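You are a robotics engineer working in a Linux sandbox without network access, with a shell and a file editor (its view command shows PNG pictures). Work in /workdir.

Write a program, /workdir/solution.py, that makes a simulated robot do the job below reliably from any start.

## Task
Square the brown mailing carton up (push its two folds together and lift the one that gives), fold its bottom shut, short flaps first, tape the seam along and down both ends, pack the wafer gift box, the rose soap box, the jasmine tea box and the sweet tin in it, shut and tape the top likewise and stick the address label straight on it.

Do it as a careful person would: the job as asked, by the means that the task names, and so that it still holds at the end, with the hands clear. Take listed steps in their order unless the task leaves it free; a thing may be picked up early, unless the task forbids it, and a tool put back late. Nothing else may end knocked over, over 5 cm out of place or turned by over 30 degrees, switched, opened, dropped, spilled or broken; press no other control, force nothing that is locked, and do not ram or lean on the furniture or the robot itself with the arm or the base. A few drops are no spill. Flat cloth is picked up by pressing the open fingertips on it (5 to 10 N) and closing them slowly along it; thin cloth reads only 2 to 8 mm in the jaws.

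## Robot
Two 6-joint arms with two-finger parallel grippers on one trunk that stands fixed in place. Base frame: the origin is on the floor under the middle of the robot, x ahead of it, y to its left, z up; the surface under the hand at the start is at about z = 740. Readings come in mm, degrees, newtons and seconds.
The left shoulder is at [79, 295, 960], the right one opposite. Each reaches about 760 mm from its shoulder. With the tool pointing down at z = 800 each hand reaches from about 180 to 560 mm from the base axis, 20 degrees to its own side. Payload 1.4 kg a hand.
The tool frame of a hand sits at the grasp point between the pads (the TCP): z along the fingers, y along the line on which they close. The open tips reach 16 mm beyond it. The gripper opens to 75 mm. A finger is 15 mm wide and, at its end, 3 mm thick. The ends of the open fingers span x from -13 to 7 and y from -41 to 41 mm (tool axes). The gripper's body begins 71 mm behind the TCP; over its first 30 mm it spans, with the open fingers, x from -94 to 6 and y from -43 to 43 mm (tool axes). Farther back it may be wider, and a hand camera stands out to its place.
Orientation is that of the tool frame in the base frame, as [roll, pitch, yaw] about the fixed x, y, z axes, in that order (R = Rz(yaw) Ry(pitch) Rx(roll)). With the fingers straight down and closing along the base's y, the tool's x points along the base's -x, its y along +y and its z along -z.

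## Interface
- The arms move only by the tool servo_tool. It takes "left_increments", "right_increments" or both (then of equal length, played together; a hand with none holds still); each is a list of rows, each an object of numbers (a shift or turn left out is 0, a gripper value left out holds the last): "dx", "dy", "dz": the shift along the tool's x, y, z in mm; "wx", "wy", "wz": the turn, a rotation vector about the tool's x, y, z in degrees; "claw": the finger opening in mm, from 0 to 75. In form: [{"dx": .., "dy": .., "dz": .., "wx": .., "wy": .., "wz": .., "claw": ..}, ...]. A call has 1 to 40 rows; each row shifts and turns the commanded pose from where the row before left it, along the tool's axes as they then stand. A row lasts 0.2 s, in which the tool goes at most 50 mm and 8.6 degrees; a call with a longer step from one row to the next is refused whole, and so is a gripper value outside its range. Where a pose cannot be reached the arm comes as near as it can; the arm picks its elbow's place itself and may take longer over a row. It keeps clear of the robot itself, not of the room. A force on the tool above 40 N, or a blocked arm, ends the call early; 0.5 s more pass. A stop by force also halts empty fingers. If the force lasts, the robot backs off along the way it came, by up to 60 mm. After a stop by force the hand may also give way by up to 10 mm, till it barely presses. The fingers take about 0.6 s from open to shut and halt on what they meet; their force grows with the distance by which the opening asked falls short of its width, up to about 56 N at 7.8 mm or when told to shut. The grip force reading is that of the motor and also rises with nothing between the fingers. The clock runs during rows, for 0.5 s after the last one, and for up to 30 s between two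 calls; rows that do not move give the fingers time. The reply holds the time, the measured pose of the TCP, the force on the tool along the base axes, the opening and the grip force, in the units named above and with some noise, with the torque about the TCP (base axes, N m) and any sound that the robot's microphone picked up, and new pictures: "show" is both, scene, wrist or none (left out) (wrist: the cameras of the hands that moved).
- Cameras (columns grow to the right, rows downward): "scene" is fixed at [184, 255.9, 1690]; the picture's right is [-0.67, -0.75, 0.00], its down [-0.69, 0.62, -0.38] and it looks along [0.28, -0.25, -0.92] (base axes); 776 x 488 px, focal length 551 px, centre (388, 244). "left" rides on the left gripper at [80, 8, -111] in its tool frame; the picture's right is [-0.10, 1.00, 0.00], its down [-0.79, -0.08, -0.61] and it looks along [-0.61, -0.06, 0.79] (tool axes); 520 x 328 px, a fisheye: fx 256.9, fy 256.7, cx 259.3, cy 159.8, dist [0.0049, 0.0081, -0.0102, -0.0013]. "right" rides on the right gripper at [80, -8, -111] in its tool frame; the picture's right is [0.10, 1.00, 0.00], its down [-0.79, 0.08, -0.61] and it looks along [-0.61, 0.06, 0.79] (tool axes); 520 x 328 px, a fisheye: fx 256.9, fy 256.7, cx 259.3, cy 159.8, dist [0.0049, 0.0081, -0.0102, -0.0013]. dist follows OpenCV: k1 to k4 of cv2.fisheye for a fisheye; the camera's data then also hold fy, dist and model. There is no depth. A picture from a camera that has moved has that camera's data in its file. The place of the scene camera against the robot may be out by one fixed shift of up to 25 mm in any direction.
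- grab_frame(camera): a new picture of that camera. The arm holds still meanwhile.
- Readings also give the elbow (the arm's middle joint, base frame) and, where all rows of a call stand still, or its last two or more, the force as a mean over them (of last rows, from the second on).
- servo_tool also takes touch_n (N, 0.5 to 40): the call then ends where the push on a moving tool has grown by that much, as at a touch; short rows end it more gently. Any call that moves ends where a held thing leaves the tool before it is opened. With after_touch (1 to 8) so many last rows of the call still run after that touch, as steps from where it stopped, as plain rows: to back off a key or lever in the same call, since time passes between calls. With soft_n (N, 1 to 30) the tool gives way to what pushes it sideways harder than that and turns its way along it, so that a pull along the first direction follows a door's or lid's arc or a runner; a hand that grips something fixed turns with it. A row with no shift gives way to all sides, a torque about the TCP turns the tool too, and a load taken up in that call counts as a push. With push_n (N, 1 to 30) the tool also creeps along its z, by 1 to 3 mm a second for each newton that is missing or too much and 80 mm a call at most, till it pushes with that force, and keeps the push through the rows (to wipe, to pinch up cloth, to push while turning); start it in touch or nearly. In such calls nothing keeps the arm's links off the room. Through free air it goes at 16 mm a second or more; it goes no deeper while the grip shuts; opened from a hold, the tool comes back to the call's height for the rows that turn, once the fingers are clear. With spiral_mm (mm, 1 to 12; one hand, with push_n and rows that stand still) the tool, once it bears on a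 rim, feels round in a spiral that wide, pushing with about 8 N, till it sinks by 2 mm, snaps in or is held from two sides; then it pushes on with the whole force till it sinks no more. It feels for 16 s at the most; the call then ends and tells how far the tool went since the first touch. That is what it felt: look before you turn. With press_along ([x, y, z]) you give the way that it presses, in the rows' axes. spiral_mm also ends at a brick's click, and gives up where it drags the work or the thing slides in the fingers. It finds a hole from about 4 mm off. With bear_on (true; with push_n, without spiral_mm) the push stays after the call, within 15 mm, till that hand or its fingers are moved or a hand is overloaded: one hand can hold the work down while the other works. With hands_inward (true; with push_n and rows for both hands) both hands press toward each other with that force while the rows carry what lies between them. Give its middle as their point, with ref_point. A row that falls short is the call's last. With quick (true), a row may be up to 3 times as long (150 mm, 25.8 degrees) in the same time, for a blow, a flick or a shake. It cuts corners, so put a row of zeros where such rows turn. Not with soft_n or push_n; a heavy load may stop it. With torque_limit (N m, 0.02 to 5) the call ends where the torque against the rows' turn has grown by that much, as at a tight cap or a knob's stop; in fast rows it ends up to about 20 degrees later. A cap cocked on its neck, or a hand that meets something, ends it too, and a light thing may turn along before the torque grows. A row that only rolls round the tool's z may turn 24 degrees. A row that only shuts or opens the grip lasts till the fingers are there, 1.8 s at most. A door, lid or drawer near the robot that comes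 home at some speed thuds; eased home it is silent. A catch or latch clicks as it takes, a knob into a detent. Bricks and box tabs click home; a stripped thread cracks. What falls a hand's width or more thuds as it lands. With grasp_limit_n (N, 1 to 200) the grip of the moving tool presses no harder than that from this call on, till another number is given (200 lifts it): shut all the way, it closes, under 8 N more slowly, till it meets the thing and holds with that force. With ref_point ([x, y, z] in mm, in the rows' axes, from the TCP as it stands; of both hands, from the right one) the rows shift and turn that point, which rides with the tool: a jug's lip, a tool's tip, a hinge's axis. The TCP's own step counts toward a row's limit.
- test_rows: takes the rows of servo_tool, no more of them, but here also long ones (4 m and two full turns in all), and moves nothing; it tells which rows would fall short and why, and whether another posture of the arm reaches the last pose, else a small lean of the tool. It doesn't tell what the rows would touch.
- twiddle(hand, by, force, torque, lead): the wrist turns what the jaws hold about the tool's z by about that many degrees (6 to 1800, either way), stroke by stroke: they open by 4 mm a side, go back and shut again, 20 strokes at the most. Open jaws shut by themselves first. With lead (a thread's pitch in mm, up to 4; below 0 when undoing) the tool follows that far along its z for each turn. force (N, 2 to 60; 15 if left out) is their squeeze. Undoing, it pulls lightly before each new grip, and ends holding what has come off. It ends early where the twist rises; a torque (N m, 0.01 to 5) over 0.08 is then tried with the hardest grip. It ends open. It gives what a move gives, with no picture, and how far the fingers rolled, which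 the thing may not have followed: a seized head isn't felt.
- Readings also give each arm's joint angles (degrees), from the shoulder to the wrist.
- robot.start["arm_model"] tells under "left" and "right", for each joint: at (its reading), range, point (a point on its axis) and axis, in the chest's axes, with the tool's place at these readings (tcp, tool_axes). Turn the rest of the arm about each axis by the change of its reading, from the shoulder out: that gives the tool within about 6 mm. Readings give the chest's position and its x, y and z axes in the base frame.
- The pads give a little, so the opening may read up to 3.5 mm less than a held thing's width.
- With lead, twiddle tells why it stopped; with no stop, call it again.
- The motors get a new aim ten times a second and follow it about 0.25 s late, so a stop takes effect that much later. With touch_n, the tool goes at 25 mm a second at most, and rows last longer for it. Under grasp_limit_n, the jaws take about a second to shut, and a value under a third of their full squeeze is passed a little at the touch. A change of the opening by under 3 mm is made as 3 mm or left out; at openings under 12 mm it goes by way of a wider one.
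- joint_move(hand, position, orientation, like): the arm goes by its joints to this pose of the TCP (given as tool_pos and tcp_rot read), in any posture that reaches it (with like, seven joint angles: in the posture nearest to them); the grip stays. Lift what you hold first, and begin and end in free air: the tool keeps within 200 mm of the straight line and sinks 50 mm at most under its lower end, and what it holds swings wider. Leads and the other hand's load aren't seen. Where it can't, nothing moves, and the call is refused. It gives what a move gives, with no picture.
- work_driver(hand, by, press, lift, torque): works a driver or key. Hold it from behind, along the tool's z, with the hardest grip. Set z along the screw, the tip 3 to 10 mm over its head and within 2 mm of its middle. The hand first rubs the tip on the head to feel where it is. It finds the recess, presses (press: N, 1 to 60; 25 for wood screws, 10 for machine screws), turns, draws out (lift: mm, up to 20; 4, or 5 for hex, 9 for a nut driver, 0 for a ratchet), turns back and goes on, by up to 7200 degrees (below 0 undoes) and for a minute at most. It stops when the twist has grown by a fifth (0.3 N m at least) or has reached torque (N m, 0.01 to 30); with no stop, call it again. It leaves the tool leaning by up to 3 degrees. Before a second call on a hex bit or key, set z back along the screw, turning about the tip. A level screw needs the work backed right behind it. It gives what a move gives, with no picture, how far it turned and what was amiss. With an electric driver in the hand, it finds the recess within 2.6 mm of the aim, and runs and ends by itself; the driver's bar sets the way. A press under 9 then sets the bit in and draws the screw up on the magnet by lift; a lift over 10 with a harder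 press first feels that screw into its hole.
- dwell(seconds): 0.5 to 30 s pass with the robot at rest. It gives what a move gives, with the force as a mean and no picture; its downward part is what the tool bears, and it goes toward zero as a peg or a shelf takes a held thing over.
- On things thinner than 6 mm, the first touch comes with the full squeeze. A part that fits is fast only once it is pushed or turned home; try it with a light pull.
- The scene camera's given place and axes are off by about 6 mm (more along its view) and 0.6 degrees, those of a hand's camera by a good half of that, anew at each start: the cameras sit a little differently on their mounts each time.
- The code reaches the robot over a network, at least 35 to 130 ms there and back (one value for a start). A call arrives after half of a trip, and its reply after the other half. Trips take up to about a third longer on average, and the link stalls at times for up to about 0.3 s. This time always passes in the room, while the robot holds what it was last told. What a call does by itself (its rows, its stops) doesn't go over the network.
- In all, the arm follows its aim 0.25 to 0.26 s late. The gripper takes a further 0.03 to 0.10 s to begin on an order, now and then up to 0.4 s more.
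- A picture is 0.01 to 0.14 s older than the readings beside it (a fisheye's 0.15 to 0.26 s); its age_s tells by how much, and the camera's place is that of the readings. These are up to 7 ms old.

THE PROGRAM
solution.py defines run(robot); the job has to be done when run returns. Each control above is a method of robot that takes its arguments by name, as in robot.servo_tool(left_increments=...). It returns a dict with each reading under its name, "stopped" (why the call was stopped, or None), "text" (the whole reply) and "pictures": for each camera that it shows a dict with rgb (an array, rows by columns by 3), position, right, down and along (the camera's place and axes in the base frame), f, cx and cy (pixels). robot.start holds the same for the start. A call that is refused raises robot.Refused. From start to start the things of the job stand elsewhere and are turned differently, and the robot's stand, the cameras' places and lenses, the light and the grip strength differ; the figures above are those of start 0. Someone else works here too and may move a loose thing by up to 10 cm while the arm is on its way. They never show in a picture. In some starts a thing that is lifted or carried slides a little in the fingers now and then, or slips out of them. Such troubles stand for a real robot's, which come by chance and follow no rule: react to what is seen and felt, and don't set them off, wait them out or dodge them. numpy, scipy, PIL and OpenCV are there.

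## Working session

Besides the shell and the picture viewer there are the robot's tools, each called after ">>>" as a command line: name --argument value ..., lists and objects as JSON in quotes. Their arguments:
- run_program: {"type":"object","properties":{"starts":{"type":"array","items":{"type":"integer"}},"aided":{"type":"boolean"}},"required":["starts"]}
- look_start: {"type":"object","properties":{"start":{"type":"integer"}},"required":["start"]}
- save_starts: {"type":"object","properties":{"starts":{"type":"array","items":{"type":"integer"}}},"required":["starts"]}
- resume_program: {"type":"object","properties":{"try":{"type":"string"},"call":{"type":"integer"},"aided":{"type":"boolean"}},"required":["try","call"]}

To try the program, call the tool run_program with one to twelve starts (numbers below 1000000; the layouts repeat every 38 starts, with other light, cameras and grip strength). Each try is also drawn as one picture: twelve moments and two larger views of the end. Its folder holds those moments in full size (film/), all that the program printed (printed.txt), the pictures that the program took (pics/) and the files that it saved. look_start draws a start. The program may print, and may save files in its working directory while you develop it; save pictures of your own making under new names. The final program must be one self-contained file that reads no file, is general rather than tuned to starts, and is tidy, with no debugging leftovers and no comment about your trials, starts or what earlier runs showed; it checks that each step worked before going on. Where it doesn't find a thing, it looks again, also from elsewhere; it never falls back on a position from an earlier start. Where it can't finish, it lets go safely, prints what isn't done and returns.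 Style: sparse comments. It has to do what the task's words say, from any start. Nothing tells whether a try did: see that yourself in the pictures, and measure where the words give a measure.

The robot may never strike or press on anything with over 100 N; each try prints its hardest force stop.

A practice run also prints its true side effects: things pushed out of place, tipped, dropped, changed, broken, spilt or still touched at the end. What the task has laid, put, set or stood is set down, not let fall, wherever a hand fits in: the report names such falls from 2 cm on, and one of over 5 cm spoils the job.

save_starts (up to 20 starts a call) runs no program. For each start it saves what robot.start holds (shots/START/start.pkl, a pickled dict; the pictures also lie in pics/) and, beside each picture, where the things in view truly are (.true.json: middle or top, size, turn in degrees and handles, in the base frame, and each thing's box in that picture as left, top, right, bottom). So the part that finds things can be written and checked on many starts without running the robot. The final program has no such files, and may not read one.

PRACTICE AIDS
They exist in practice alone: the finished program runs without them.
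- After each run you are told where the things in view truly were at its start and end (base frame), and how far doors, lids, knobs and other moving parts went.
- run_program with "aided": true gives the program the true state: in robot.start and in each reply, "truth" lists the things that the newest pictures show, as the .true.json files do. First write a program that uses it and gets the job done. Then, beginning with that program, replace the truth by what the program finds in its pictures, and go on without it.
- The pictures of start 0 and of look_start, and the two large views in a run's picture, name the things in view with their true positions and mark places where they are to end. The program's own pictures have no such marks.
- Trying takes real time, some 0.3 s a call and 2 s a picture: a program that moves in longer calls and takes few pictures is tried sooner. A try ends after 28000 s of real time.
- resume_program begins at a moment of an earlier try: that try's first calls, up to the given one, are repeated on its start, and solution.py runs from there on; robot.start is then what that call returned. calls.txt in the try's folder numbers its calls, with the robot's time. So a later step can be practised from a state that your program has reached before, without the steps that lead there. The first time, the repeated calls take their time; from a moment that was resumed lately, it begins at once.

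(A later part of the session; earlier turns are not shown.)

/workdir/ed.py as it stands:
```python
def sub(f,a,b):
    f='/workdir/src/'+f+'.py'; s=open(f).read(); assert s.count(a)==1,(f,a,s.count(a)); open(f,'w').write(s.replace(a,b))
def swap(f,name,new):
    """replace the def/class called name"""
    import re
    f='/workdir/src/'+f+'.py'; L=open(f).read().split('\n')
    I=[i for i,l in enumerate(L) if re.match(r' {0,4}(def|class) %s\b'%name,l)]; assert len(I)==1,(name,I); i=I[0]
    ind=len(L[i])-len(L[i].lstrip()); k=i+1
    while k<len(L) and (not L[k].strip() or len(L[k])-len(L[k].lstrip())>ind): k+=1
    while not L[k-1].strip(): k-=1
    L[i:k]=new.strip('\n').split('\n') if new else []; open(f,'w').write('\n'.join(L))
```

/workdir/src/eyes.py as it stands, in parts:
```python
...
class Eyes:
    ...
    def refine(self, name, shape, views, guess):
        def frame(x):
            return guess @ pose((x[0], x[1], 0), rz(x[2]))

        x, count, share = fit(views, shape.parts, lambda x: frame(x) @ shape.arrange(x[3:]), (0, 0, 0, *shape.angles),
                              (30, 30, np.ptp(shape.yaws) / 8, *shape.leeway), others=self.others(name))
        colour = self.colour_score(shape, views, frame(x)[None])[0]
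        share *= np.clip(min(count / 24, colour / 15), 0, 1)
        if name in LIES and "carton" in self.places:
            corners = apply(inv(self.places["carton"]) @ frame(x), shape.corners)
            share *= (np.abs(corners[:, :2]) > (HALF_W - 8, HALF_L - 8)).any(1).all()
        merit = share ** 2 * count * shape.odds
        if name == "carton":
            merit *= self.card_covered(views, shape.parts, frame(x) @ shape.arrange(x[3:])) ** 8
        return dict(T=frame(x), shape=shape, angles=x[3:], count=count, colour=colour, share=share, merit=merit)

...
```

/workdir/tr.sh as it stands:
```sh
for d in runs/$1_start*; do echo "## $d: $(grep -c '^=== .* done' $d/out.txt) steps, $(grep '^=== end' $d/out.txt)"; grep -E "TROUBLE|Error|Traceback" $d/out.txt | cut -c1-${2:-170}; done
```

>>> run_program --starts '[3,20,7,23,26,28,30,31,32,36]' --aided true

```text
start 3: the program ran to its end; ended at 398 s after 262 calls; force stops 5, the hardest at 47 N; side effects: none; picture: runs/076_start3/film.png
truly, at the start (base frame, mm): brown mailing carton middle [300.0, -162.0, 742.0], turned -137.0 degrees; wafer gift box middle [483.0, 93.0, 757.0], turned -33.0 degrees; brown mailing carton inside top [270.0, -129.0, 818.0], turned -137.0 degrees; rose soap box middle [651.0, -125.0, 755.0], turned -125.0 degrees; jasmine tea box middle [475.0, -54.0, 759.0], turned 59.0 degrees; sweet tin middle [542.0, -131.0, 757.0], turned 173.0 degrees; address label middle [289.0, 137.0, 815.0], turned -119.0 degrees; brown mailing carton left top flap middle [380.0, -204.0, 748.0], turned to 0.0 degrees (shut 90.0, open 0.0); brown mailing carton front top flap middle [360.0, -227.0, 742.0], turned to 0.0 degrees (shut 90.0, open 0.0); brown mailing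 carton left wall middle [322.0, -141.0, 748.0], turned to 2.0 degrees (shut 90.0, open 0.0); brown mailing carton back top flap middle [250.0, -329.0, 751.0], turned to 0.0 degrees (shut 90.0, open 0.0); brown mailing carton back wall middle [190.0, -263.0, 751.0], turned to 178.0 degrees (shut 90.0, open 0.0); brown mailing carton left bottom flap middle [265.0, -79.0, 748.0], turned to 0.0 degrees (shut 90.0, open 0.0); brown mailing carton front bottom flap middle [240.0, -96.0, 742.0], turned to 0.0 degrees (shut 90.0, open 0.0); brown mailing carton back bottom flap middle [129.0, -198.0, 751.0], turned to 0.0 degrees (shut 90.0, open 0.0); carton leaflet middle [569.0, -411.0, 873.0], turned -116.0 degrees
truly, at the end (base frame, mm): brown mailing carton middle [307.0, -145.0, 866.0], turned -70.0 degrees; wafer gift box middle [480.0, 173.0, 757.0], turned -33.0 degrees; brown mailing carton inside top [379.0, -119.0, 911.0], turned -70.0 degrees; rose soap box middle [651.0, -125.0, 755.0], turned -125.0 degrees; jasmine tea box middle [338.0, -485.0, 759.0], turned 59.0 degrees; sweet tin middle [233.0, -448.0, 757.0], turned 171.0 degrees; address label middle [289.0, 137.0, 815.0], turned -119.0 degrees; brown mailing carton right wall middle [416.0, -222.0, 866.0], turned to 88.1 degrees (shut 90.0, open 0.0); brown mailing carton right bottom flap middle [404.0, -185.0, 915.0], turned to 87.4 degrees (shut 90.0, open 0.0); brown mailing carton front bottom flap middle [307.0, -144.0, 955.0], turned to 0.2 degrees (shut 90.0, open 0.0); brown mailing carton right top flap middle [416.0, -222.0, 782.0], turned to -0.0 degrees (shut 90.0, open 0.0); carton leaflet middle [569.0, -411.0, 873.0], turned -116.0 degrees; red tape gun middle [55.0, -527.0,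 769.0], turned -23.0 degrees; brown mailing carton front top flap middle [308.0, -144.0, 778.0], turned to 1.0 degrees (shut 90.0, open 0.0); label feeder middle [312.0, 125.0, 777.0], turned -119.0 degrees; brown mailing carton back bottom flap middle [455.0, -97.0, 955.0], turned to -3.4 degrees (shut 90.0, open 0.0)
truly, parts that move: brown mailing carton left top flap turns from 90 (shut) to 0 (open) degrees: 0 at the start, 0 to 4.8 on the way, 1.3 at the end; brown mailing carton front top flap turns from 90 (shut) to 0 (open) degrees: 0 at the start, 0 to 1.2 on the way, 1 at the end; brown mailing carton left wall turns from 90 (shut) to 0 (open) degrees: 2 at the start, 2 to 135 on the way, 88.1 at the end; brown mailing carton back top flap turns from 90 (shut) to 0 (open) degrees: 0 at the start, 0 to 0.7 on the way, 0.7 at the end; brown mailing carton back wall turns from 90 (shut) to 0 (open) degrees: 178 at the start, 45 to 178 on the way, 91.9 at the end; brown mailing carton left bottom flap turns from 90 (shut) to 0 (open) degrees: 0 at the start, -0.2 to 144.6 on the way, 85.5 at the end; brown mailing carton front bottom flap turns from 90 (shut) to 0 (open) degrees: 0 at the start, 0 to 0.2 on the way, 0.2 at the end; brown mailing carton back bottom flap turns from 90 (shut) to 0 (open) degrees: 0 at the start, -18.5 to 0 on the way, -3.4 at the end
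solution.py:910: RuntimeWarning: overflow encountered in scalar multiply
  merit *= self.card_covered(views, shape.parts, frame(x) @ shape.arrange(x[3:])) ** 8

start 20: the program ran to its end; ended at 1693 s after 1000 calls; force stops 0; side effects: none; picture: runs/076_start20/film.png
truly, at the start (base frame, mm): brown mailing carton middle [344.0, -204.0, 742.0], turned -118.0 degrees; wafer gift box middle [519.0, -77.0, 757.0], turned -130.0 degrees; brown mailing carton inside top [305.0, -183.0, 818.0], turned -118.0 degrees; rose soap box middle [691.0, -105.0, 755.0], turned -166.0 degrees; jasmine tea box middle [529.0, -284.0, 759.0], turned -142.0 degrees; sweet tin middle [565.0, -192.0, 757.0], turned -130.0 degrees; address label middle [423.0, 86.0, 815.0], turned -153.0 degrees; brown mailing carton back wall middle [273.0, -336.0, 751.0], turned to 178.0 degrees (shut 90.0, open 0.0); brown mailing carton back bottom flap middle [195.0, -294.0, 751.0], turned to 0.0 degrees (shut 90.0, open 0.0); brown mailing carton left wall middle [358.0, -178.0, 748.0], turned to 2.0 degrees (shut 90.0, open 0.0); brown mailing carton back top flap middle [352.0, -378.0, 751.0], turned to 0.0 degrees (shut 90.0, open 0.0); brown mailing carton front bottom flap middle [266.0, -162.0, 742.0], turned to 0.0 degrees (shut 90.0, open 0.0); brown mailing carton left bottom flap middle [283.0, -137.0, 748.0], turned to 0.0 degrees (shut 90.0, open 0.0); brown mailing carton front top flap middle [422.0, -246.0, 742.0], turned to 0.0 degrees (shut 90.0, open 0.0); brown mailing carton left top flap middle [433.0, -218.0, 748.0], turned to 0.0 degrees (shut 90.0, open 0.0); red tape gun middle [209.0, -505.0, 769.0], turned -23.0 degrees
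truly, at the end (base frame, mm): brown mailing carton middle [263.0, -203.0, 792.0], turned 117.0 degrees; address label middle [302.0, -180.0, 845.0], turned -154.0 degrees; red tape gun middle [209.0, -508.0, 769.0], turned -22.0 degrees; brown mailing carton left top flap middle [362.0, -228.0, 839.0], turned to 90.0 degrees (shut 90.0, open 0.0); brown mailing carton left wall middle [380.0, -262.0, 792.0], turned to 88.9 degrees (shut 90.0, open 0.0); brown mailing carton front top flap middle [297.0, -186.0, 843.0], turned to 90.3 degrees (shut 90.0, open 0.0); brown mailing carton back top flap middle [364.0, -148.0, 843.0], turned to 90.2 degrees (shut 90.0, open 0.0); brown mailing carton right top flap middle [299.0, -106.0, 839.0], turned to 90.0 degrees (shut 90.0, open 0.0); brown mailing carton back wall middle [398.0, -130.0, 792.0], turned to 91.1 degrees (shut 90.0, open 0.0); carton leaflet middle [626.0, -512.0, 873.0], turned -112.0 degrees; brown mailing carton right wall middle [281.0, -72.0, 792.0], turned to 88.9 degrees (shut 90.0, open 0.0); label feeder middle [435.0, 63.0, 777.0], turned -153.0 degrees
truly, parts that move: brown mailing carton back wall turns from 90 (shut) to 0 (open) degrees: 178 at the start, 45 to 178 on the way, 91.1 at the end; brown mailing carton back bottom flap turns from 90 (shut) to 0 (open) degrees: 0 at the start, -18.9 to 90.3 on the way, 90 at the end; brown mailing carton left wall turns from 90 (shut) to 0 (open) degrees: 2 at the start, 2 to 135 on the way, 88.9 at the end; brown mailing carton back top flap turns from 90 (shut) to 0 (open) degrees: 0 at the start, -17.8 to 90.4 on the way, 90.2 at the end; brown mailing carton front bottom flap turns from 90 (shut) to 0 (open) degrees: 0 at the start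, 0 to 90.3 on the way, 90 at the end; brown mailing carton left bottom flap turns from 90 (shut) to 0 (open) degrees: 0 at the start, 0 to 143 on the way, 89.8 at the end; brown mailing carton front top flap turns from 90 (shut) to 0 (open) degrees: 0 at the start, -0.6 to 91 on the way, 90.3 at the end; brown mailing carton left top flap turns from 90 (shut) to 0 (open) degrees: 0 at the start, -0.5 to 134.3 on the way, 90 at the end
solution.py:910: RuntimeWarning: overflow encountered in scalar multiply
  merit *= self.card_covered(views, shape.parts, frame(x) @ shape.arrange(x[3:])) ** 8

start 7: the program ran to its end; ended at 1304 s after 755 calls; force stops 0; side effects: none; picture: runs/076_start7/film.png
truly, at the start (base frame, mm): wafer gift box middle [737.0, 199.0, 757.0], turned -147.0 degrees; brown mailing carton inside top [350.0, -40.0, 818.0], turned -98.0 degrees; rose soap box middle [740.0, 75.0, 755.0], turned 64.0 degrees; jasmine tea box middle [661.0, 4.0, 759.0], turned -11.0 degrees; sweet tin middle [584.0, -119.0, 757.0], turned -170.0 degrees; address label middle [375.0, 191.0, 815.0], turned -119.0 degrees; brown mailing carton back bottom flap middle [285.0, -182.0, 751.0], turned to 0.0 degrees (shut 90.0, open 0.0); brown mailing carton back wall middle [372.0, -195.0, 751.0], turned to 178.0 degrees (shut 90.0, open 0.0); brown mailing carton front bottom flap middle [306.0, -34.0, 742.0], turned to 0.0 degrees (shut 90.0, open 0.0); brown mailing carton left bottom flap middle [314.0, -4.0, 748.0], turned to 0.0 degrees (shut 90.0, open 0.0); brown mailing carton left wall middle [398.0, -16.0, 748.0], turned to 2.0 degrees (shut 90.0, open 0.0); brown mailing carton back top flap middle [460.0, -207.0, 751.0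], turned to 0.0 degrees (shut 90.0, open 0.0); brown mailing carton front top flap middle [482.0, -59.0, 742.0], turned to 0.0 degrees (shut 90.0, open 0.0); brown mailing carton left top flap middle [482.0, -29.0, 748.0], turned to 0.0 degrees (shut 90.0, open 0.0); label feeder middle [398.0, 178.0, 777.0], turned -119.0 degrees; red tape gun middle [395.0, -455.0, 769.0], turned -5.0 degrees
truly, at the end (base frame, mm): brown mailing carton middle [344.0, -116.0, 792.0], turned 117.0 degrees; address label middle [397.0, -93.0, 845.0], turned -152.0 degrees; red tape gun middle [376.0, -453.0, 769.0], turned -3.0 degrees; label feeder middle [398.0, 178.0, 777.0], turned -119.0 degrees; brown mailing carton left top flap middle [442.0, -142.0, 839.0], turned to 90.0 degrees (shut 90.0, open 0.0); brown mailing carton left wall middle [460.0, -176.0, 792.0], turned to 89.0 degrees (shut 90.0, open 0.0); brown mailing carton front top flap middle [378.0, -99.0, 843.0], turned to 90.3 degrees (shut 90.0, open 0.0); brown mailing carton back top flap middle [446.0, -62.0, 843.0], turned to 90.2 degrees (shut 90.0, open 0.0); brown mailing carton right top flap middle [382.0, -19.0, 839.0], turned to 90.0 degrees (shut 90.0, open 0.0); brown mailing carton right wall middle [364.0, 15.0, 792.0], turned to 89.0 degrees (shut 90.0, open 0.0)
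truly, parts that move: brown mailing carton back bottom flap turns from 90 (shut) to 0 (open) degrees: 0 at the start, -19.5 to 90.3 on the way, 90.1 at the end; brown mailing carton back wall turns from 90 (shut) to 0 (open) degrees: 178 at the start, 45 to 178 on the way, 91 at the end; brown mailing carton front bottom flap turns from 90 (shut) to 0 (open) degrees: 0 at the start, -1.1 to 90.3 on the way, 90 at the end; brown mailing carton left bottom flap turns from 90 (shut) to 0 (open) degrees: 0 at the start, -0.4 to 144.3 on the way, 89.7 at the end; brown mailing carton left wall turns from 90 (shut) to 0 (open) degrees: 2 at the start, 2 to 135 on the way, 89 at the end; brown mailing carton back top flap turns from 90 (shut) to 0 (open) degrees: 0 at the start, -19.4 to 90.3 on the way, 90.2 at the end; brown mailing carton front top flap turns from 90 (shut) to 0 (open) degrees: 0 at the start, 0 to 90.3 on the way, 90.3 at the end; brown mailing carton left top flap turns from 90 (shut) to 0 (open) degrees: 0 at the start, -0.5 to 134.4 on the way, 90 at the end
solution.py:910: RuntimeWarning: overflow encountered in scalar multiply
  merit *= self.card_covered(views, shape.parts, frame(x) @ shape.arrange(x[3:])) ** 8

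start 23: the program ran to its end; ended at 1018 s after 576 calls; force stops 0; side effects: none; picture: runs/076_start23/film.png
truly, at the start (base frame, mm): wafer gift box middle [543.0, 246.0, 757.0], turned 68.0 degrees; brown mailing carton inside top [391.0, -3.0, 818.0], turned -111.0 degrees; rose soap box middle [632.0, 39.0, 755.0], turned -44.0 degrees; jasmine tea box middle [609.0, -133.0, 759.0], turned 93.0 degrees; sweet tin middle [549.0, -298.0, 757.0], turned 152.0 degrees; address label middle [386.0, 193.0, 815.0], turned -108.0 degrees; label feeder middle [411.0, 185.0, 777.0], turned -108.0 degrees; brown mailing carton left bottom flap middle [364.0, 39.0, 748.0], turned to 0.0 degrees (shut 90.0, open 0.0); brown mailing carton front bottom flap middle [350.0, 13.0, 742.0], turned to 0.0 degrees (shut 90.0, open 0.0); brown mailing carton left wall middle [443.0, 8.0, 748.0], turned to 2.0 degrees (shut 90.0, open 0.0); red tape gun middle [411.0, -486.0, 769.0], turned -16.0 degrees; brown mailing carton left top flap middle [522.0, -22.0, 748.0], turned to 0.0 degrees (shut 90.0, open 0.0); brown mailing carton front top flap middle [515.0, -52.0, 742.0], turned to 0.0 degrees (shut 90.0, open 0.0); brown mailing carton back bottom flap middle [295.0, -127.0, 751.0], turned to 0.0 degrees (shut 90.0, open 0.0); brown mailing carton back wall middle [378.0, -159.0, 751.0], turned to 178.0 degrees (shut 90.0, open 0.0); brown mailing carton right bottom flap middle [288.0, -157.0, 744.0], turned to -0.0 degrees (shut 90.0, open 0.0)
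truly, at the end (base frame, mm): brown mailing carton middle [340.0, -96.0, 792.0], turned 117.0 degrees; address label middle [390.0, -71.0, 845.0], turned -152.0 degrees; red tape gun middle [401.0, -489.0, 769.0], turned -17.0 degrees; label feeder middle [411.0, 185.0, 777.0], turned -108.0 degrees; brown mailing carton left top flap middle [439.0, -122.0, 839.0], turned to 90.0 degrees (shut 90.0, open 0.0); brown mailing carton left wall middle [457.0, -156.0, 792.0], turned to 88.9 degrees (shut 90.0, open 0.0); brown mailing carton front top flap middle [375.0, -79.0, 843.0], turned to 90.3 degrees (shut 90.0, open 0.0); brown mailing carton back top flap middle [442.0, -42.0, 843.0], turned to 90.2 degrees (shut 90.0, open 0.0); brown mailing carton right wall middle [361.0, 35.0, 792.0], turned to 88.9 degrees (shut 90.0, open 0.0); brown mailing carton right top flap middle [378.0, 1.0, 839.0], turned to 90.0 degrees (shut 90.0, open 0.0)
truly, parts that move: brown mailing carton left bottom flap turns from 90 (shut) to 0 (open) degrees: 0 at the start, -0.1 to 144.5 on the way, 89.8 at the end; brown mailing carton front bottom flap turns from 90 (shut) to 0 (open) degrees: 0 at the start, 0 to 90.3 on the way, 90 at the end; brown mailing carton left wall turns from 90 (shut) to 0 (open) degrees: 2 at the start, 2 to 135 on the way, 88.9 at the end; brown mailing carton left top flap turns from 90 (shut) to 0 (open) degrees: 0 at the start, 0 to 134.3 on the way, 90 at the end; brown mailing carton front top flap turns from 90 (shut) to 0 (open) degrees: 0 at the start, 0 to 90.3 on the way, 90.3 at the end; brown mailing carton back bottom flap turns from 90 (shut) to 0 (open) degrees: 0 at the start, -14.9 to 90.3 on the way, 90.1 at the end; brown mailing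 carton back wall turns from 90 (shut) to 0 (open) degrees: 178 at the start, 45 to 178 on the way, 91.1 at the end; brown mailing carton right bottom flap turns from 90 (shut) to 0 (open) degrees: -0 at the start, -0 to 147.1 on the way, 89.8 at the end
solution.py:910: RuntimeWarning: overflow encountered in scalar multiply
  merit *= self.card_covered(views, shape.parts, frame(x) @ shape.arrange(x[3:])) ** 8

start 26: the program ran to its end; ended at 1085 s after 627 calls; force stops 0; side effects: none; picture: runs/076_start26/film.png
truly, at the start (base frame, mm): brown mailing carton middle [360.0, -71.0, 742.0], turned -83.0 degrees; wafer gift box middle [621.0, 178.0, 757.0], turned 175.0 degrees; brown mailing carton inside top [316.0, -77.0, 818.0], turned -83.0 degrees; rose soap box middle [608.0, 27.0, 755.0], turned 64.0 degrees; jasmine tea box middle [553.0, -94.0, 759.0], turned 23.0 degrees; sweet tin middle [562.0, -182.0, 757.0], turned -16.0 degrees; address label middle [412.0, 202.0, 815.0], turned -114.0 degrees; red tape gun middle [405.0, -392.0, 769.0], turned 6.0 degrees; brown mailing carton right bottom flap middle [298.0, -261.0, 744.0], turned to -0.0 degrees (shut 90.0, open 0.0); brown mailing carton back bottom flap middle [291.0, -231.0, 751.0], turned to 0.0 degrees (shut 90.0, open 0.0); brown mailing carton back wall middle [379.0, -220.0, 751.0], turned to 178.0 degrees (shut 90.0, open 0.0); label feeder middle [435.0, 191.0, 777.0], turned -114.0 degrees; brown mailing carton back top flap middle [467.0, -209.0, 751.0], turned to 0.0 degrees (shut 90.0, open 0.0)
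truly, at the end (base frame, mm): brown mailing carton middle [339.0, -89.0, 792.0], turned 117.0 degrees; address label middle [387.0, -65.0, 845.0], turned -151.0 degrees; red tape gun middle [397.0, -386.0, 769.0], turned 5.0 degrees; label feeder middle [435.0, 192.0, 777.0], turned -114.0 degrees; brown mailing carton left top flap middle [437.0, -115.0, 839.0], turned to 90.0 degrees (shut 90.0, open 0.0); brown mailing carton left wall middle [455.0, -149.0, 792.0], turned to 88.9 degrees (shut 90.0, open 0.0); brown mailing carton front top flap middle [373.0, -72.0, 843.0], turned to 90.3 degrees (shut 90.0, open 0.0); brown mailing carton right wall middle [359.0, 42.0, 792.0], turned to 88.9 degrees (shut 90.0, open 0.0); brown mailing carton back top flap middle [441.0, -35.0, 843.0], turned to 90.2 degrees (shut 90.0, open 0.0); brown mailing carton right top flap middle [376.0, 8.0, 839.0], turned to 90.0 degrees (shut 90.0, open 0.0)
truly, parts that move: brown mailing carton right bottom flap turns from 90 (shut) to 0 (open) degrees: -0 at the start, -0 to 146.8 on the way, 89.8 at the end; brown mailing carton back bottom flap turns from 90 (shut) to 0 (open) degrees: 0 at the start, -20.2 to 90.3 on the way, 90.1 at the end; brown mailing carton back wall turns from 90 (shut) to 0 (open) degrees: 178 at the start, 45 to 178 on the way, 91.1 at the end; brown mailing carton back top flap turns from 90 (shut) to 0 (open) degrees: 0 at the start, -19 to 90.3 on the way, 90.2 at the end; brown mailing carton front bottom flap turns from 90 (shut) to 0 (open) degrees: 0 at the start, 0 to 90.3 on the way, 90 at the end; brown mailing carton left bottom flap turns from 90 (shut) to 0 (open) degrees: 0 at the start, -0.1 to 144.7 on the way, 89.7 at the end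; brown mailing carton left wall turns from 90 (shut) to 0 (open) degrees: 2 at the start, 2 to 135 on the way, 88.9 at the end; brown mailing carton front top flap turns from 90 (shut) to 0 (open) degrees: 0 at the start, 0 to 90.3 on the way, 90.3 at the end
solution.py:910: RuntimeWarning: overflow encountered in scalar multiply
  merit *= self.card_covered(views, shape.parts, frame(x) @ shape.arrange(x[3:])) ** 8

start 28: the program ran to its end; ended at 1151 s after 665 calls; force stops 0; side effects: none; picture: runs/076_start28/film.png
truly, at the start (base frame, mm): brown mailing carton middle [421.0, -26.0, 742.0], turned -68.0 degrees; wafer gift box middle [622.0, 267.0, 757.0], turned -132.0 degrees; brown mailing carton inside top [380.0, -43.0, 818.0], turned -68.0 degrees; rose soap box middle [683.0, 138.0, 755.0], turned 150.0 degrees; jasmine tea box middle [668.0, -55.0, 759.0], turned -39.0 degrees; sweet tin middle [642.0, -299.0, 757.0], turned -174.0 degrees; address label middle [414.0, 222.0, 815.0], turned -119.0 degrees; brown mailing carton back bottom flap middle [396.0, -199.0, 751.0], turned to 0.0 degrees (shut 90.0, open 0.0); brown mailing carton front bottom flap middle [339.0, -60.0, 742.0], turned to 0.0 degrees (shut 90.0, open 0.0); brown mailing carton left bottom flap middle [331.0, -31.0, 748.0], turned to 0.0 degrees (shut 90.0, open 0.0); brown mailing carton back wall middle [478.0, -165.0, 751.0], turned to 178.0 degrees (shut 90.0, open 0.0); brown mailing carton left wall middle [410.0, 1.0, 748.0], turned to 2.0 degrees (shut 90.0, open 0.0); brown mailing carton back top flap middle [560.0, -131.0, 751.0], turned to 0.0 degrees (shut 90.0, open 0.0); brown mailing carton left top flap middle [488.0, 34.0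, 748.0], turned to 0.0 degrees (shut 90.0, open 0.0); brown mailing carton front top flap middle [503.0, 8.0, 742.0], turned to 0.0 degrees (shut 90.0, open 0.0); label feeder middle [436.0, 210.0, 777.0], turned -119.0 degrees
truly, at the end (base frame, mm): brown mailing carton middle [341.0, -80.0, 792.0], turned 117.0 degrees; address label middle [389.0, -51.0, 845.0], turned -151.0 degrees; red tape gun middle [445.0, -484.0, 769.0], turned 1.0 degrees; label feeder middle [436.0, 210.0, 777.0], turned -119.0 degrees; brown mailing carton left top flap middle [439.0, -105.0, 839.0], turned to 90.0 degrees (shut 90.0, open 0.0); brown mailing carton left wall middle [457.0, -139.0, 792.0], turned to 89.1 degrees (shut 90.0, open 0.0); brown mailing carton front top flap middle [375.0, -62.0, 843.0], turned to 90.3 degrees (shut 90.0, open 0.0); brown mailing carton right wall middle [360.0, 51.0, 792.0], turned to 89.1 degrees (shut 90.0, open 0.0); brown mailing carton back top flap middle [443.0, -25.0, 843.0], turned to 90.2 degrees (shut 90.0, open 0.0); brown mailing carton right top flap middle [378.0, 17.0, 839.0], turned to 90.0 degrees (shut 90.0, open 0.0)
truly, parts that move: brown mailing carton back bottom flap turns from 90 (shut) to 0 (open) degrees: 0 at the start, -18.6 to 90.3 on the way, 90 at the end; brown mailing carton front bottom flap turns from 90 (shut) to 0 (open) degrees: 0 at the start, 0 to 90.3 on the way, 90 at the end; brown mailing carton left bottom flap turns from 90 (shut) to 0 (open) degrees: 0 at the start, 0 to 144 on the way, 89.7 at the end; brown mailing carton back wall turns from 90 (shut) to 0 (open) degrees: 178 at the start, 45 to 178 on the way, 90.9 at the end; brown mailing carton left wall turns from 90 (shut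) to 0 (open) degrees: 2 at the start, 2 to 135 on the way, 89.1 at the end; brown mailing carton back top flap turns from 90 (shut) to 0 (open) degrees: 0 at the start, -14.5 to 90.3 on the way, 90.2 at the end; brown mailing carton left top flap turns from 90 (shut) to 0 (open) degrees: 0 at the start, -0.6 to 134.3 on the way, 90 at the end; brown mailing carton front top flap turns from 90 (shut) to 0 (open) degrees: 0 at the start, 0 to 90.3 on the way, 90.3 at the end
solution.py:910: RuntimeWarning: overflow encountered in scalar multiply
  merit *= self.card_covered(views, shape.parts, frame(x) @ shape.arrange(x[3:])) ** 8

start 30: the program ran to its end; ended at 1084 s after 618 calls; force stops 0; side effects: none; picture: runs/076_start30/film.png
truly, at the start (base frame, mm): brown mailing carton middle [407.0, -104.0, 742.0], turned -133.0 degrees; wafer gift box middle [546.0, 292.0, 757.0], turned 41.0 degrees; brown mailing carton inside top [374.0, -74.0, 818.0], turned -133.0 degrees; rose soap box middle [596.0, -92.0, 755.0], turned -92.0 degrees; jasmine tea box middle [591.0, 151.0, 759.0], turned 49.0 degrees; sweet tin middle [556.0, -269.0, 757.0], turned 33.0 degrees; address label middle [335.0, 217.0, 815.0], turned -83.0 degrees; brown mailing carton back bottom flap middle [240.0, -153.0, 751.0], turned to 0.0 degrees (shut 90.0, open 0.0); brown mailing carton back wall middle [305.0, -214.0, 751.0], turned to 178.0 degrees (shut 90.0, open 0.0); brown mailing carton right bottom flap middle [222.0, -178.0, 744.0], turned to -0.0 degrees (shut 90.0, open 0.0); brown mailing carton front bottom flap middle [341.0, -44.0, 742.0], turned to 0.0 degrees (shut 90.0, open 0.0); brown mailing carton left bottom flap middle [365.0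, -24.0, 748.0], turned to 0.0 degrees (shut 90.0, open 0.0); brown mailing carton left wall middle [427.0, -82.0, 748.0], turned to 2.0 degrees (shut 90.0, open 0.0); brown mailing carton back top flap middle [370.0, -274.0, 751.0], turned to 0.0 degrees (shut 90.0, open 0.0); brown mailing carton front top flap middle [472.0, -164.0, 742.0], turned to 0.0 degrees (shut 90.0, open 0.0); brown mailing carton left top flap middle [489.0, -139.0, 748.0], turned to 0.0 degrees (shut 90.0, open 0.0)
truly, at the end (base frame, mm): brown mailing carton middle [341.0, -82.0, 792.0], turned 115.0 degrees; address label middle [388.0, -56.0, 845.0], turned -151.0 degrees; red tape gun middle [407.0, -423.0, 769.0], turned 4.0 degrees; label feeder middle [361.0, 220.0, 777.0], turned -83.0 degrees; brown mailing carton left wall middle [456.0, -144.0, 792.0], turned to 88.9 degrees (shut 90.0, open 0.0); brown mailing carton left top flap middle [439.0, -110.0, 839.0], turned to 90.0 degrees (shut 90.0, open 0.0); brown mailing carton front top flap middle [376.0, -65.0, 843.0], turned to 90.3 degrees (shut 90.0, open 0.0); brown mailing carton right wall middle [364.0, 49.0, 792.0], turned to 88.9 degrees (shut 90.0, open 0.0); brown mailing carton right top flap middle [381.0, 15.0, 839.0], turned to 90.0 degrees (shut 90.0, open 0.0); brown mailing carton back top flap middle [445.0, -30.0, 843.0], turned to 90.2 degrees (shut 90.0, open 0.0)
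truly, parts that move: brown mailing carton back bottom flap turns from 90 (shut) to 0 (open) degrees: 0 at the start, -19.1 to 90.3 on the way, 90 at the end; brown mailing carton back wall turns from 90 (shut) to 0 (open) degrees: 178 at the start, 45 to 178 on the way, 91.1 at the end; brown mailing carton right bottom flap turns from 90 (shut) to 0 (open) degrees: -0 at the start, -0.3 to 146.5 on the way, 89.7 at the end; brown mailing carton front bottom flap turns from 90 (shut) to 0 (open) degrees: 0 at the start, -0.9 to 90.3 on the way, 90 at the end; brown mailing carton left bottom flap turns from 90 (shut) to 0 (open) degrees: 0 at the start, 0 to 144.5 on the way, 89.7 at the end; brown mailing carton left wall turns from 90 (shut) to 0 (open) degrees: 2 at the start, 2 to 135 on the way, 88.9 at the end; brown mailing carton back top flap turns from 90 (shut) to 0 (open) degrees: 0 at the start, -18.2 to 90.3 on the way, 90.2 at the end; brown mailing carton front top flap turns from 90 (shut) to 0 (open) degrees: 0 at the start, -0.1 to 90.3 on the way, 90.3 at the end
solution.py:910: RuntimeWarning: overflow encountered in scalar multiply
  merit *= self.card_covered(views, shape.parts, frame(x) @ shape.arrange(x[3:])) ** 8

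start 31: the program ran to its end; ended at 1097 s after 639 calls; force stops 0; side effects: none; picture: runs/076_start31/film.png
truly, at the start (base frame, mm): wafer gift box middle [450.0, 381.0, 757.0], turned 105.0 degrees; brown mailing carton inside top [356.0, 81.0, 818.0], turned -106.0 degrees; rose soap box middle [589.0, 109.0, 755.0], turned 166.0 degrees; jasmine tea box middle [638.0, 371.0, 759.0], turned -160.0 degrees; sweet tin middle [616.0, -54.0, 757.0], turned 107.0 degrees; address label middle [304.0, 348.0, 815.0], turned -87.0 degrees; brown mailing carton back bottom flap middle [272.0, -50.0, 751.0], turned to 0.0 degrees (shut 90.0, open 0.0); brown mailing carton back wall middle [357.0, -75.0, 751.0], turned to 178.0 degrees (shut 90.0, open 0.0); brown mailing carton front bottom flap middle [313.0, 94.0, 742.0], turned to 0.0 degrees (shut 90.0, open 0.0); brown mailing carton left bottom flap middle [326.0, 121.0, 748.0], turned to 0.0 degrees (shut 90.0, open 0.0); label feeder middle [330.0, 349.0, 777.0], turned -87.0 degrees; brown mailing carton back top flap middle [442.0, -100.0, 751.0], turned to 0.0 degrees (shut 90.0, open 0.0); brown mailing carton left wall middle [407.0, 98.0, 748.0], turned to 2.0 degrees (shut 90.0, open 0.0); brown mailing carton front top flap middle [484.0, 44.0, 742.0], turned to 0.0 degrees (shut 90.0, open 0.0); brown mailing carton left top flap middle [489.0, 74.0, 748.0], turned to 0.0 degrees (shut 90.0, open 0.0); red tape gun middle [513.0, -307.0, 769.0], turned 16.0 degrees
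truly, at the end (base frame, mm): brown mailing carton middle [342.0, -84.0, 792.0], turned 117.0 degrees; address label middle [381.0, -55.0, 845.0], turned -154.0 degrees; label feeder middle [330.0, 349.0, 777.0], turned -87.0 degrees; red tape gun middle [510.0, -321.0, 769.0], turned 20.0 degrees; brown mailing carton left top flap middle [440.0, -109.0, 839.0], turned to 89.9 degrees (shut 90.0, open 0.0); brown mailing carton left wall middle [458.0, -143.0, 792.0], turned to 89.0 degrees (shut 90.0, open 0.0); brown mailing carton front top flap middle [376.0, -66.0, 843.0], turned to 90.2 degrees (shut 90.0, open 0.0); brown mailing carton right wall middle [361.0, 48.0, 792.0], turned to 89.0 degrees (shut 90.0, open 0.0); brown mailing carton back top flap middle [444.0, -29.0, 843.0], turned to 90.2 degrees (shut 90.0, open 0.0); brown mailing carton right top flap middle [379.0, 14.0, 839.0], turned to 89.9 degrees (shut 90.0, open 0.0)
truly, parts that move: brown mailing carton back bottom flap turns from 90 (shut) to 0 (open) degrees: 0 at the start, -19.6 to 90.3 on the way, 90 at the end; brown mailing carton back wall turns from 90 (shut) to 0 (open) degrees: 178 at the start, 45 to 178 on the way, 91 at the end; brown mailing carton front bottom flap turns from 90 (shut) to 0 (open) degrees: 0 at the start, 0 to 90.3 on the way, 90 at the end; brown mailing carton left bottom flap turns from 90 (shut) to 0 (open) degrees: 0 at the start, -0.3 to 144.5 on the way, 89.8 at the end; brown mailing carton back top flap turns from 90 (shut) to 0 (open) degrees: 0 at the start, -17.7 to 90.3 on the way, 90.2 at the end; brown mailing carton left wall turns from 90 (shut) to 0 (open) degrees: 2 at the start, 2 to 135 on the way, 89 at the end; brown mailing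 carton front top flap turns from 90 (shut) to 0 (open) degrees: 0 at the start, 0 to 90.3 on the way, 90.2 at the end; brown mailing carton left top flap turns from 90 (shut) to 0 (open) degrees: 0 at the start, -1.5 to 134.3 on the way, 89.9 at the end
solution.py:910: RuntimeWarning: overflow encountered in scalar multiply
  merit *= self.card_covered(views, shape.parts, frame(x) @ shape.arrange(x[3:])) ** 8

start 32: the program ran to its end; ended at 1117 s after 632 calls; force stops 0; side effects: none; picture: runs/076_start32/film.png
truly, at the start (base frame, mm): wafer gift box middle [616.0, 277.0, 757.0], turned -63.0 degrees; brown mailing carton inside top [350.0, 62.0, 818.0], turned -90.0 degrees; rose soap box middle [606.0, 22.0, 755.0], turned -172.0 degrees; jasmine tea box middle [590.0, -148.0, 759.0], turned 50.0 degrees; sweet tin middle [579.0, -304.0, 757.0], turned -100.0 degrees; address label middle [353.0, 292.0, 815.0], turned -86.0 degrees; brown mailing carton left bottom flap middle [310.0, 92.0, 748.0], turned to 0.0 degrees (shut 90.0, open 0.0); red tape gun middle [431.0, -402.0, 769.0], turned -4.0 degrees; label feeder middle [379.0, 294.0, 777.0], turned -86.0 degrees; brown mailing carton front bottom flap middle [306.0, 62.0, 742.0], turned to 0.0 degrees (shut 90.0, open 0.0); brown mailing carton left wall middle [395.0, 92.0, 748.0], turned to 2.0 degrees (shut 90.0, open 0.0); brown mailing carton left top flap middle [480.0, 93.0, 748.0], turned to 0.0 degrees (shut 90.0, open 0.0); brown mailing carton front top flap middle [484.0, 63.0, 742.0], turned to 0.0 degrees (shut 90.0, open 0.0); brown mailing carton back bottom flap middle [307.0, -88.0, 751.0], turned to 0.0 degrees (shut 90.0, open 0.0); brown mailing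 carton back wall middle [396.0, -88.0, 751.0], turned to 178.0 degrees (shut 90.0, open 0.0); brown mailing carton right bottom flap middle [311.0, -118.0, 744.0], turned to -0.0 degrees (shut 90.0, open 0.0)
truly, at the end (base frame, mm): brown mailing carton middle [339.0, -84.0, 792.0], turned 117.0 degrees; address label middle [389.0, -58.0, 845.0], turned -152.0 degrees; label feeder middle [379.0, 294.0, 777.0], turned -86.0 degrees; red tape gun middle [425.0, -399.0, 769.0], turned -5.0 degrees; brown mailing carton left top flap middle [438.0, -110.0, 839.0], turned to 90.0 degrees (shut 90.0, open 0.0); brown mailing carton left wall middle [456.0, -144.0, 792.0], turned to 88.9 degrees (shut 90.0, open 0.0); brown mailing carton front top flap middle [373.0, -67.0, 843.0], turned to 90.3 degrees (shut 90.0, open 0.0); brown mailing carton right wall middle [359.0, 47.0, 792.0], turned to 88.9 degrees (shut 90.0, open 0.0); brown mailing carton back top flap middle [441.0, -30.0, 843.0], turned to 90.2 degrees (shut 90.0, open 0.0); brown mailing carton right top flap middle [376.0, 13.0, 839.0], turned to 90.0 degrees (shut 90.0, open 0.0)
truly, parts that move: brown mailing carton left bottom flap turns from 90 (shut) to 0 (open) degrees: 0 at the start, -0.1 to 144.2 on the way, 89.8 at the end; brown mailing carton front bottom flap turns from 90 (shut) to 0 (open) degrees: 0 at the start, 0 to 90.3 on the way, 90 at the end; brown mailing carton left wall turns from 90 (shut) to 0 (open) degrees: 2 at the start, 2 to 135 on the way, 88.9 at the end; brown mailing carton left top flap turns from 90 (shut) to 0 (open) degrees: 0 at the start, -0.8 to 134.3 on the way, 90 at the end; brown mailing carton front top flap turns from 90 (shut) to 0 (open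) degrees: 0 at the start, 0 to 90.3 on the way, 90.3 at the end; brown mailing carton back bottom flap turns from 90 (shut) to 0 (open) degrees: 0 at the start, -16.9 to 90.3 on the way, 90 at the end; brown mailing carton back wall turns from 90 (shut) to 0 (open) degrees: 178 at the start, 45 to 178 on the way, 91.1 at the end; brown mailing carton right bottom flap turns from 90 (shut) to 0 (open) degrees: -0 at the start, -0.4 to 146.7 on the way, 89.8 at the end
solution.py:910: RuntimeWarning: overflow encountered in scalar multiply
  merit *= self.card_covered(views, shape.parts, frame(x) @ shape.arrange(x[3:])) ** 8

start 36: the program ran to its end; ended at 1138 s after 656 calls; force stops 0; side effects: none; picture: runs/076_start36/film.png
truly, at the start (base frame, mm): brown mailing carton middle [403.0, -43.0, 742.0], turned -90.0 degrees; wafer gift box middle [541.0, 242.0, 757.0], turned -94.0 degrees; brown mailing carton inside top [358.0, -43.0, 818.0], turned -90.0 degrees; rose soap box middle [638.0, 15.0, 755.0], turned 160.0 degrees; jasmine tea box middle [642.0, 120.0, 759.0], turned 136.0 degrees; sweet tin middle [616.0, -143.0, 757.0], turned -77.0 degrees; address label middle [322.0, 212.0, 815.0], turned -85.0 degrees; brown mailing carton back bottom flap middle [314.0, -193.0, 751.0], turned to 0.0 degrees (shut 90.0, open 0.0); label feeder middle [348.0, 214.0, 777.0], turned -85.0 degrees; brown mailing carton front bottom flap middle [314.0, -43.0, 742.0], turned to 0.0 degrees (shut 90.0, open 0.0); brown mailing carton back wall middle [403.0, -193.0, 751.0], turned to 178.0 degrees (shut 90.0, open 0.0); brown mailing carton left bottom flap middle [318.0, -13.0, 748.0], turned to 0.0 degrees (shut 90.0, open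 0.0); brown mailing carton left wall middle [403.0, -13.0, 748.0], turned to 2.0 degrees (shut 90.0, open 0.0); brown mailing carton back top flap middle [491.0, -193.0, 751.0], turned to 0.0 degrees (shut 90.0, open 0.0); brown mailing carton front top flap middle [492.0, -43.0, 742.0], turned to 0.0 degrees (shut 90.0, open 0.0); brown mailing carton left top flap middle [488.0, -13.0, 748.0], turned to 0.0 degrees (shut 90.0, open 0.0)
truly, at the end (base frame, mm): brown mailing carton middle [340.0, -86.0, 792.0], turned 116.0 degrees; address label middle [385.0, -61.0, 845.0], turned -154.0 degrees; red tape gun middle [442.0, -422.0, 769.0], turned -1.0 degrees; label feeder middle [348.0, 214.0, 777.0], turned -85.0 degrees; brown mailing carton left wall middle [456.0, -148.0, 792.0], turned to 88.9 degrees (shut 90.0, open 0.0); brown mailing carton left top flap middle [438.0, -114.0, 839.0], turned to 90.0 degrees (shut 90.0, open 0.0); brown mailing carton front top flap middle [375.0, -70.0, 843.0], turned to 90.3 degrees (shut 90.0, open 0.0); brown mailing carton right wall middle [362.0, 45.0, 792.0], turned to 88.9 degrees (shut 90.0, open 0.0); brown mailing carton back top flap middle [443.0, -34.0, 843.0], turned to 90.2 degrees (shut 90.0, open 0.0); brown mailing carton right top flap middle [380.0, 10.0, 839.0], turned to 90.0 degrees (shut 90.0, open 0.0)
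truly, parts that move: brown mailing carton back bottom flap turns from 90 (shut) to 0 (open) degrees: 0 at the start, -16.6 to 90.3 on the way, 90.2 at the end; brown mailing carton front bottom flap turns from 90 (shut) to 0 (open) degrees: 0 at the start, 0 to 90.3 on the way, 90 at the end; brown mailing carton back wall turns from 90 (shut) to 0 (open) degrees: 178 at the start, 45 to 178 on the way, 91.1 at the end; brown mailing carton left bottom flap turns from 90 (shut) to 0 (open) degrees: 0 at the start, -0.2 to 144.8 on the way, 89.7 at the end; brown mailing carton left wall turns from 90 (shut) to 0 (open) degrees: 2 at the start, 2 to 135 on the way, 88.9 at the end; brown mailing carton back top flap turns from 90 (shut) to 0 (open) degrees: 0 at the start, -18.9 to 90.3 on the way, 90.2 at the end; brown mailing carton front top flap turns from 90 (shut) to 0 (open) degrees: 0 at the start, 0 to 90.3 on the way, 90.3 at the end; brown mailing carton left top flap turns from 90 (shut) to 0 (open) degrees: 0 at the start, -0.8 to 134.3 on the way, 90 at the end
solution.py:910: RuntimeWarning: overflow encountered in scalar multiply
  merit *= self.card_covered(views, shape.parts, frame(x) @ shape.arrange(x[3:])) ** 8
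```

```bash
cd /workdir && export OMP_NUM_THREADS=1 && python3 - <<'E'
from ed import *
sub('eyes','merit = share ** 2 * count * shape.odds','merit = float(share) ** 2 * count * shape.odds')
E
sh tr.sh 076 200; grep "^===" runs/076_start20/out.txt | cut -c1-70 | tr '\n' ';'
```

```text
## runs/076_start20: 16 steps, === end at call 1000
=== TROUBLE in seal: the gun slipped out of the fingers [tack/travel] at call 170
=== TROUBLE in seal: the right hand cannot reach its place [fold_long/travel] at call 319
=== TROUBLE in seal: the tape did not take [tack] at call 685
## runs/076_start23: 16 steps, === end at call 576
## runs/076_start26: 16 steps, === end at call 627
## runs/076_start28: 16 steps, === end at call 665
## runs/076_start3: 4 steps, === end at call 262 (no readings)
=== TROUBLE in seal: stopped in row 2 (right hand): the force on the tool passed its limit at 43 N (the readings are from after the stop); the commanded pose is now the measured one [bring/pick/settle
=== TROUBLE in seal: stopped in row 4 (right hand): the force on the tool passed its limit at 40 N (the readings are from after the stop); the commanded pose is now the measured one [bring/pick/settle
=== TROUBLE in seal: a pose was out of reach [bring/pick/settle] at call 192
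=== TROUBLE in seal: stopped in row 2 (right hand): the force on the tool passed its limit at 41 N (the readings are from after the stop); the commanded pose is now the measured one [bring/pick/settle
=== TROUBLE in seal: stopped in row 2 (right hand): the force on the tool passed its limit at 46 N (the readings are from after the stop); the commanded pose is now the measured one [bring/pick/settle
=== TROUBLE in seal: stopped in row 2 (right hand): the force on the tool passed its limit at 47 N (the readings are from after the stop); the commanded pose is now the measured one [bring/pick/settle
=== TROUBLE in seal: no room or reach to move the gun [bring] at call 262 (no readings)
## runs/076_start30: 16 steps, === end at call 618
## runs/076_start31: 16 steps, === end at call 639
## runs/076_start32: 16 steps, === end at call 632
## runs/076_start36: 16 steps, === end at call 656
## runs/076_start7: 16 steps, === end at call 755
=== 0 survey [] done at call 5 (no readings);=== 1 make_room [] done at call 62 (no readings);=== 2 square_up [] round at call 78;=== 2 square_up [] done at call 78;=== 3 stand_up ['bottom'] round at call 89;=== 3 stand_up ['bottom'] done at call 93 (no readings);=== 4 seal ['bottom'] round at call 102;=== TROUBLE in seal: the gun slipped out of the fingers [tack/travel] ;=== 4 seal ['bottom'] round at call 179;=== 4 seal ['bottom'] round at call 229;=== 4 seal ['bottom'] round at call 281;=== TROUBLE in seal: the right hand cannot reach its place [fold_long/;=== 4 seal ['bottom'] round at call 325;=== 4 seal ['bottom'] round at call 384;=== 4 seal ['bottom'] done at call 388 (no readings);=== 5 tip_over [] round at call 393;=== 5 tip_over [] done at call 398 (no readings);=== 6 stand_up ['top'] round at call 405;=== 6 stand_up ['top'] done at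 call 409 (no readings);=== 7 pack ['wafer gift box'] round at call 424;=== 7 pack ['wafer gift box'] done at call 428 (no readings);=== 8 pack ['rose soap box'] round at call 464;=== 8 pack ['rose soap box'] done at call 468 (no readings);=== 9 change_sides [] done at call 508 (no readings);=== 10 pack ['jasmine tea box'] round at call 548 (no readings);=== 10 pack ['jasmine tea box'] round at call 555 (no readings);=== 10 pack ['jasmine tea box'] round at call 562 (no readings);=== 10 pack ['jasmine tea box'] round at call 577;=== 10 pack ['jasmine tea box'] done at call 583 (no readings);=== 11 pack ['sweet tin'] round at call 607;=== 11 pack ['sweet tin'] done at call 611 (no readings);=== 12 seal ['top'] round at call 620;=== TROUBLE in seal: the tape did not take [tack] at call 685;=== 12 seal ['top'] round at call 698;=== 12 seal ['top'] round at call 728;=== 12 seal ['top'] round at call 759;=== 12 seal ['top'] round at call 825;=== 12 seal ['top'] round at call 864;=== 12 seal ['top'] round at call 924;=== 12 seal ['top'] done at call 928 (no readings);=== 13 label [] round at call 976;=== 13 label [] done at call 981 (no readings);=== 14 return_gun [] done at call 999 (no readings);=== 15 clear_off [] done at call 1000;=== end at call 1000;
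```

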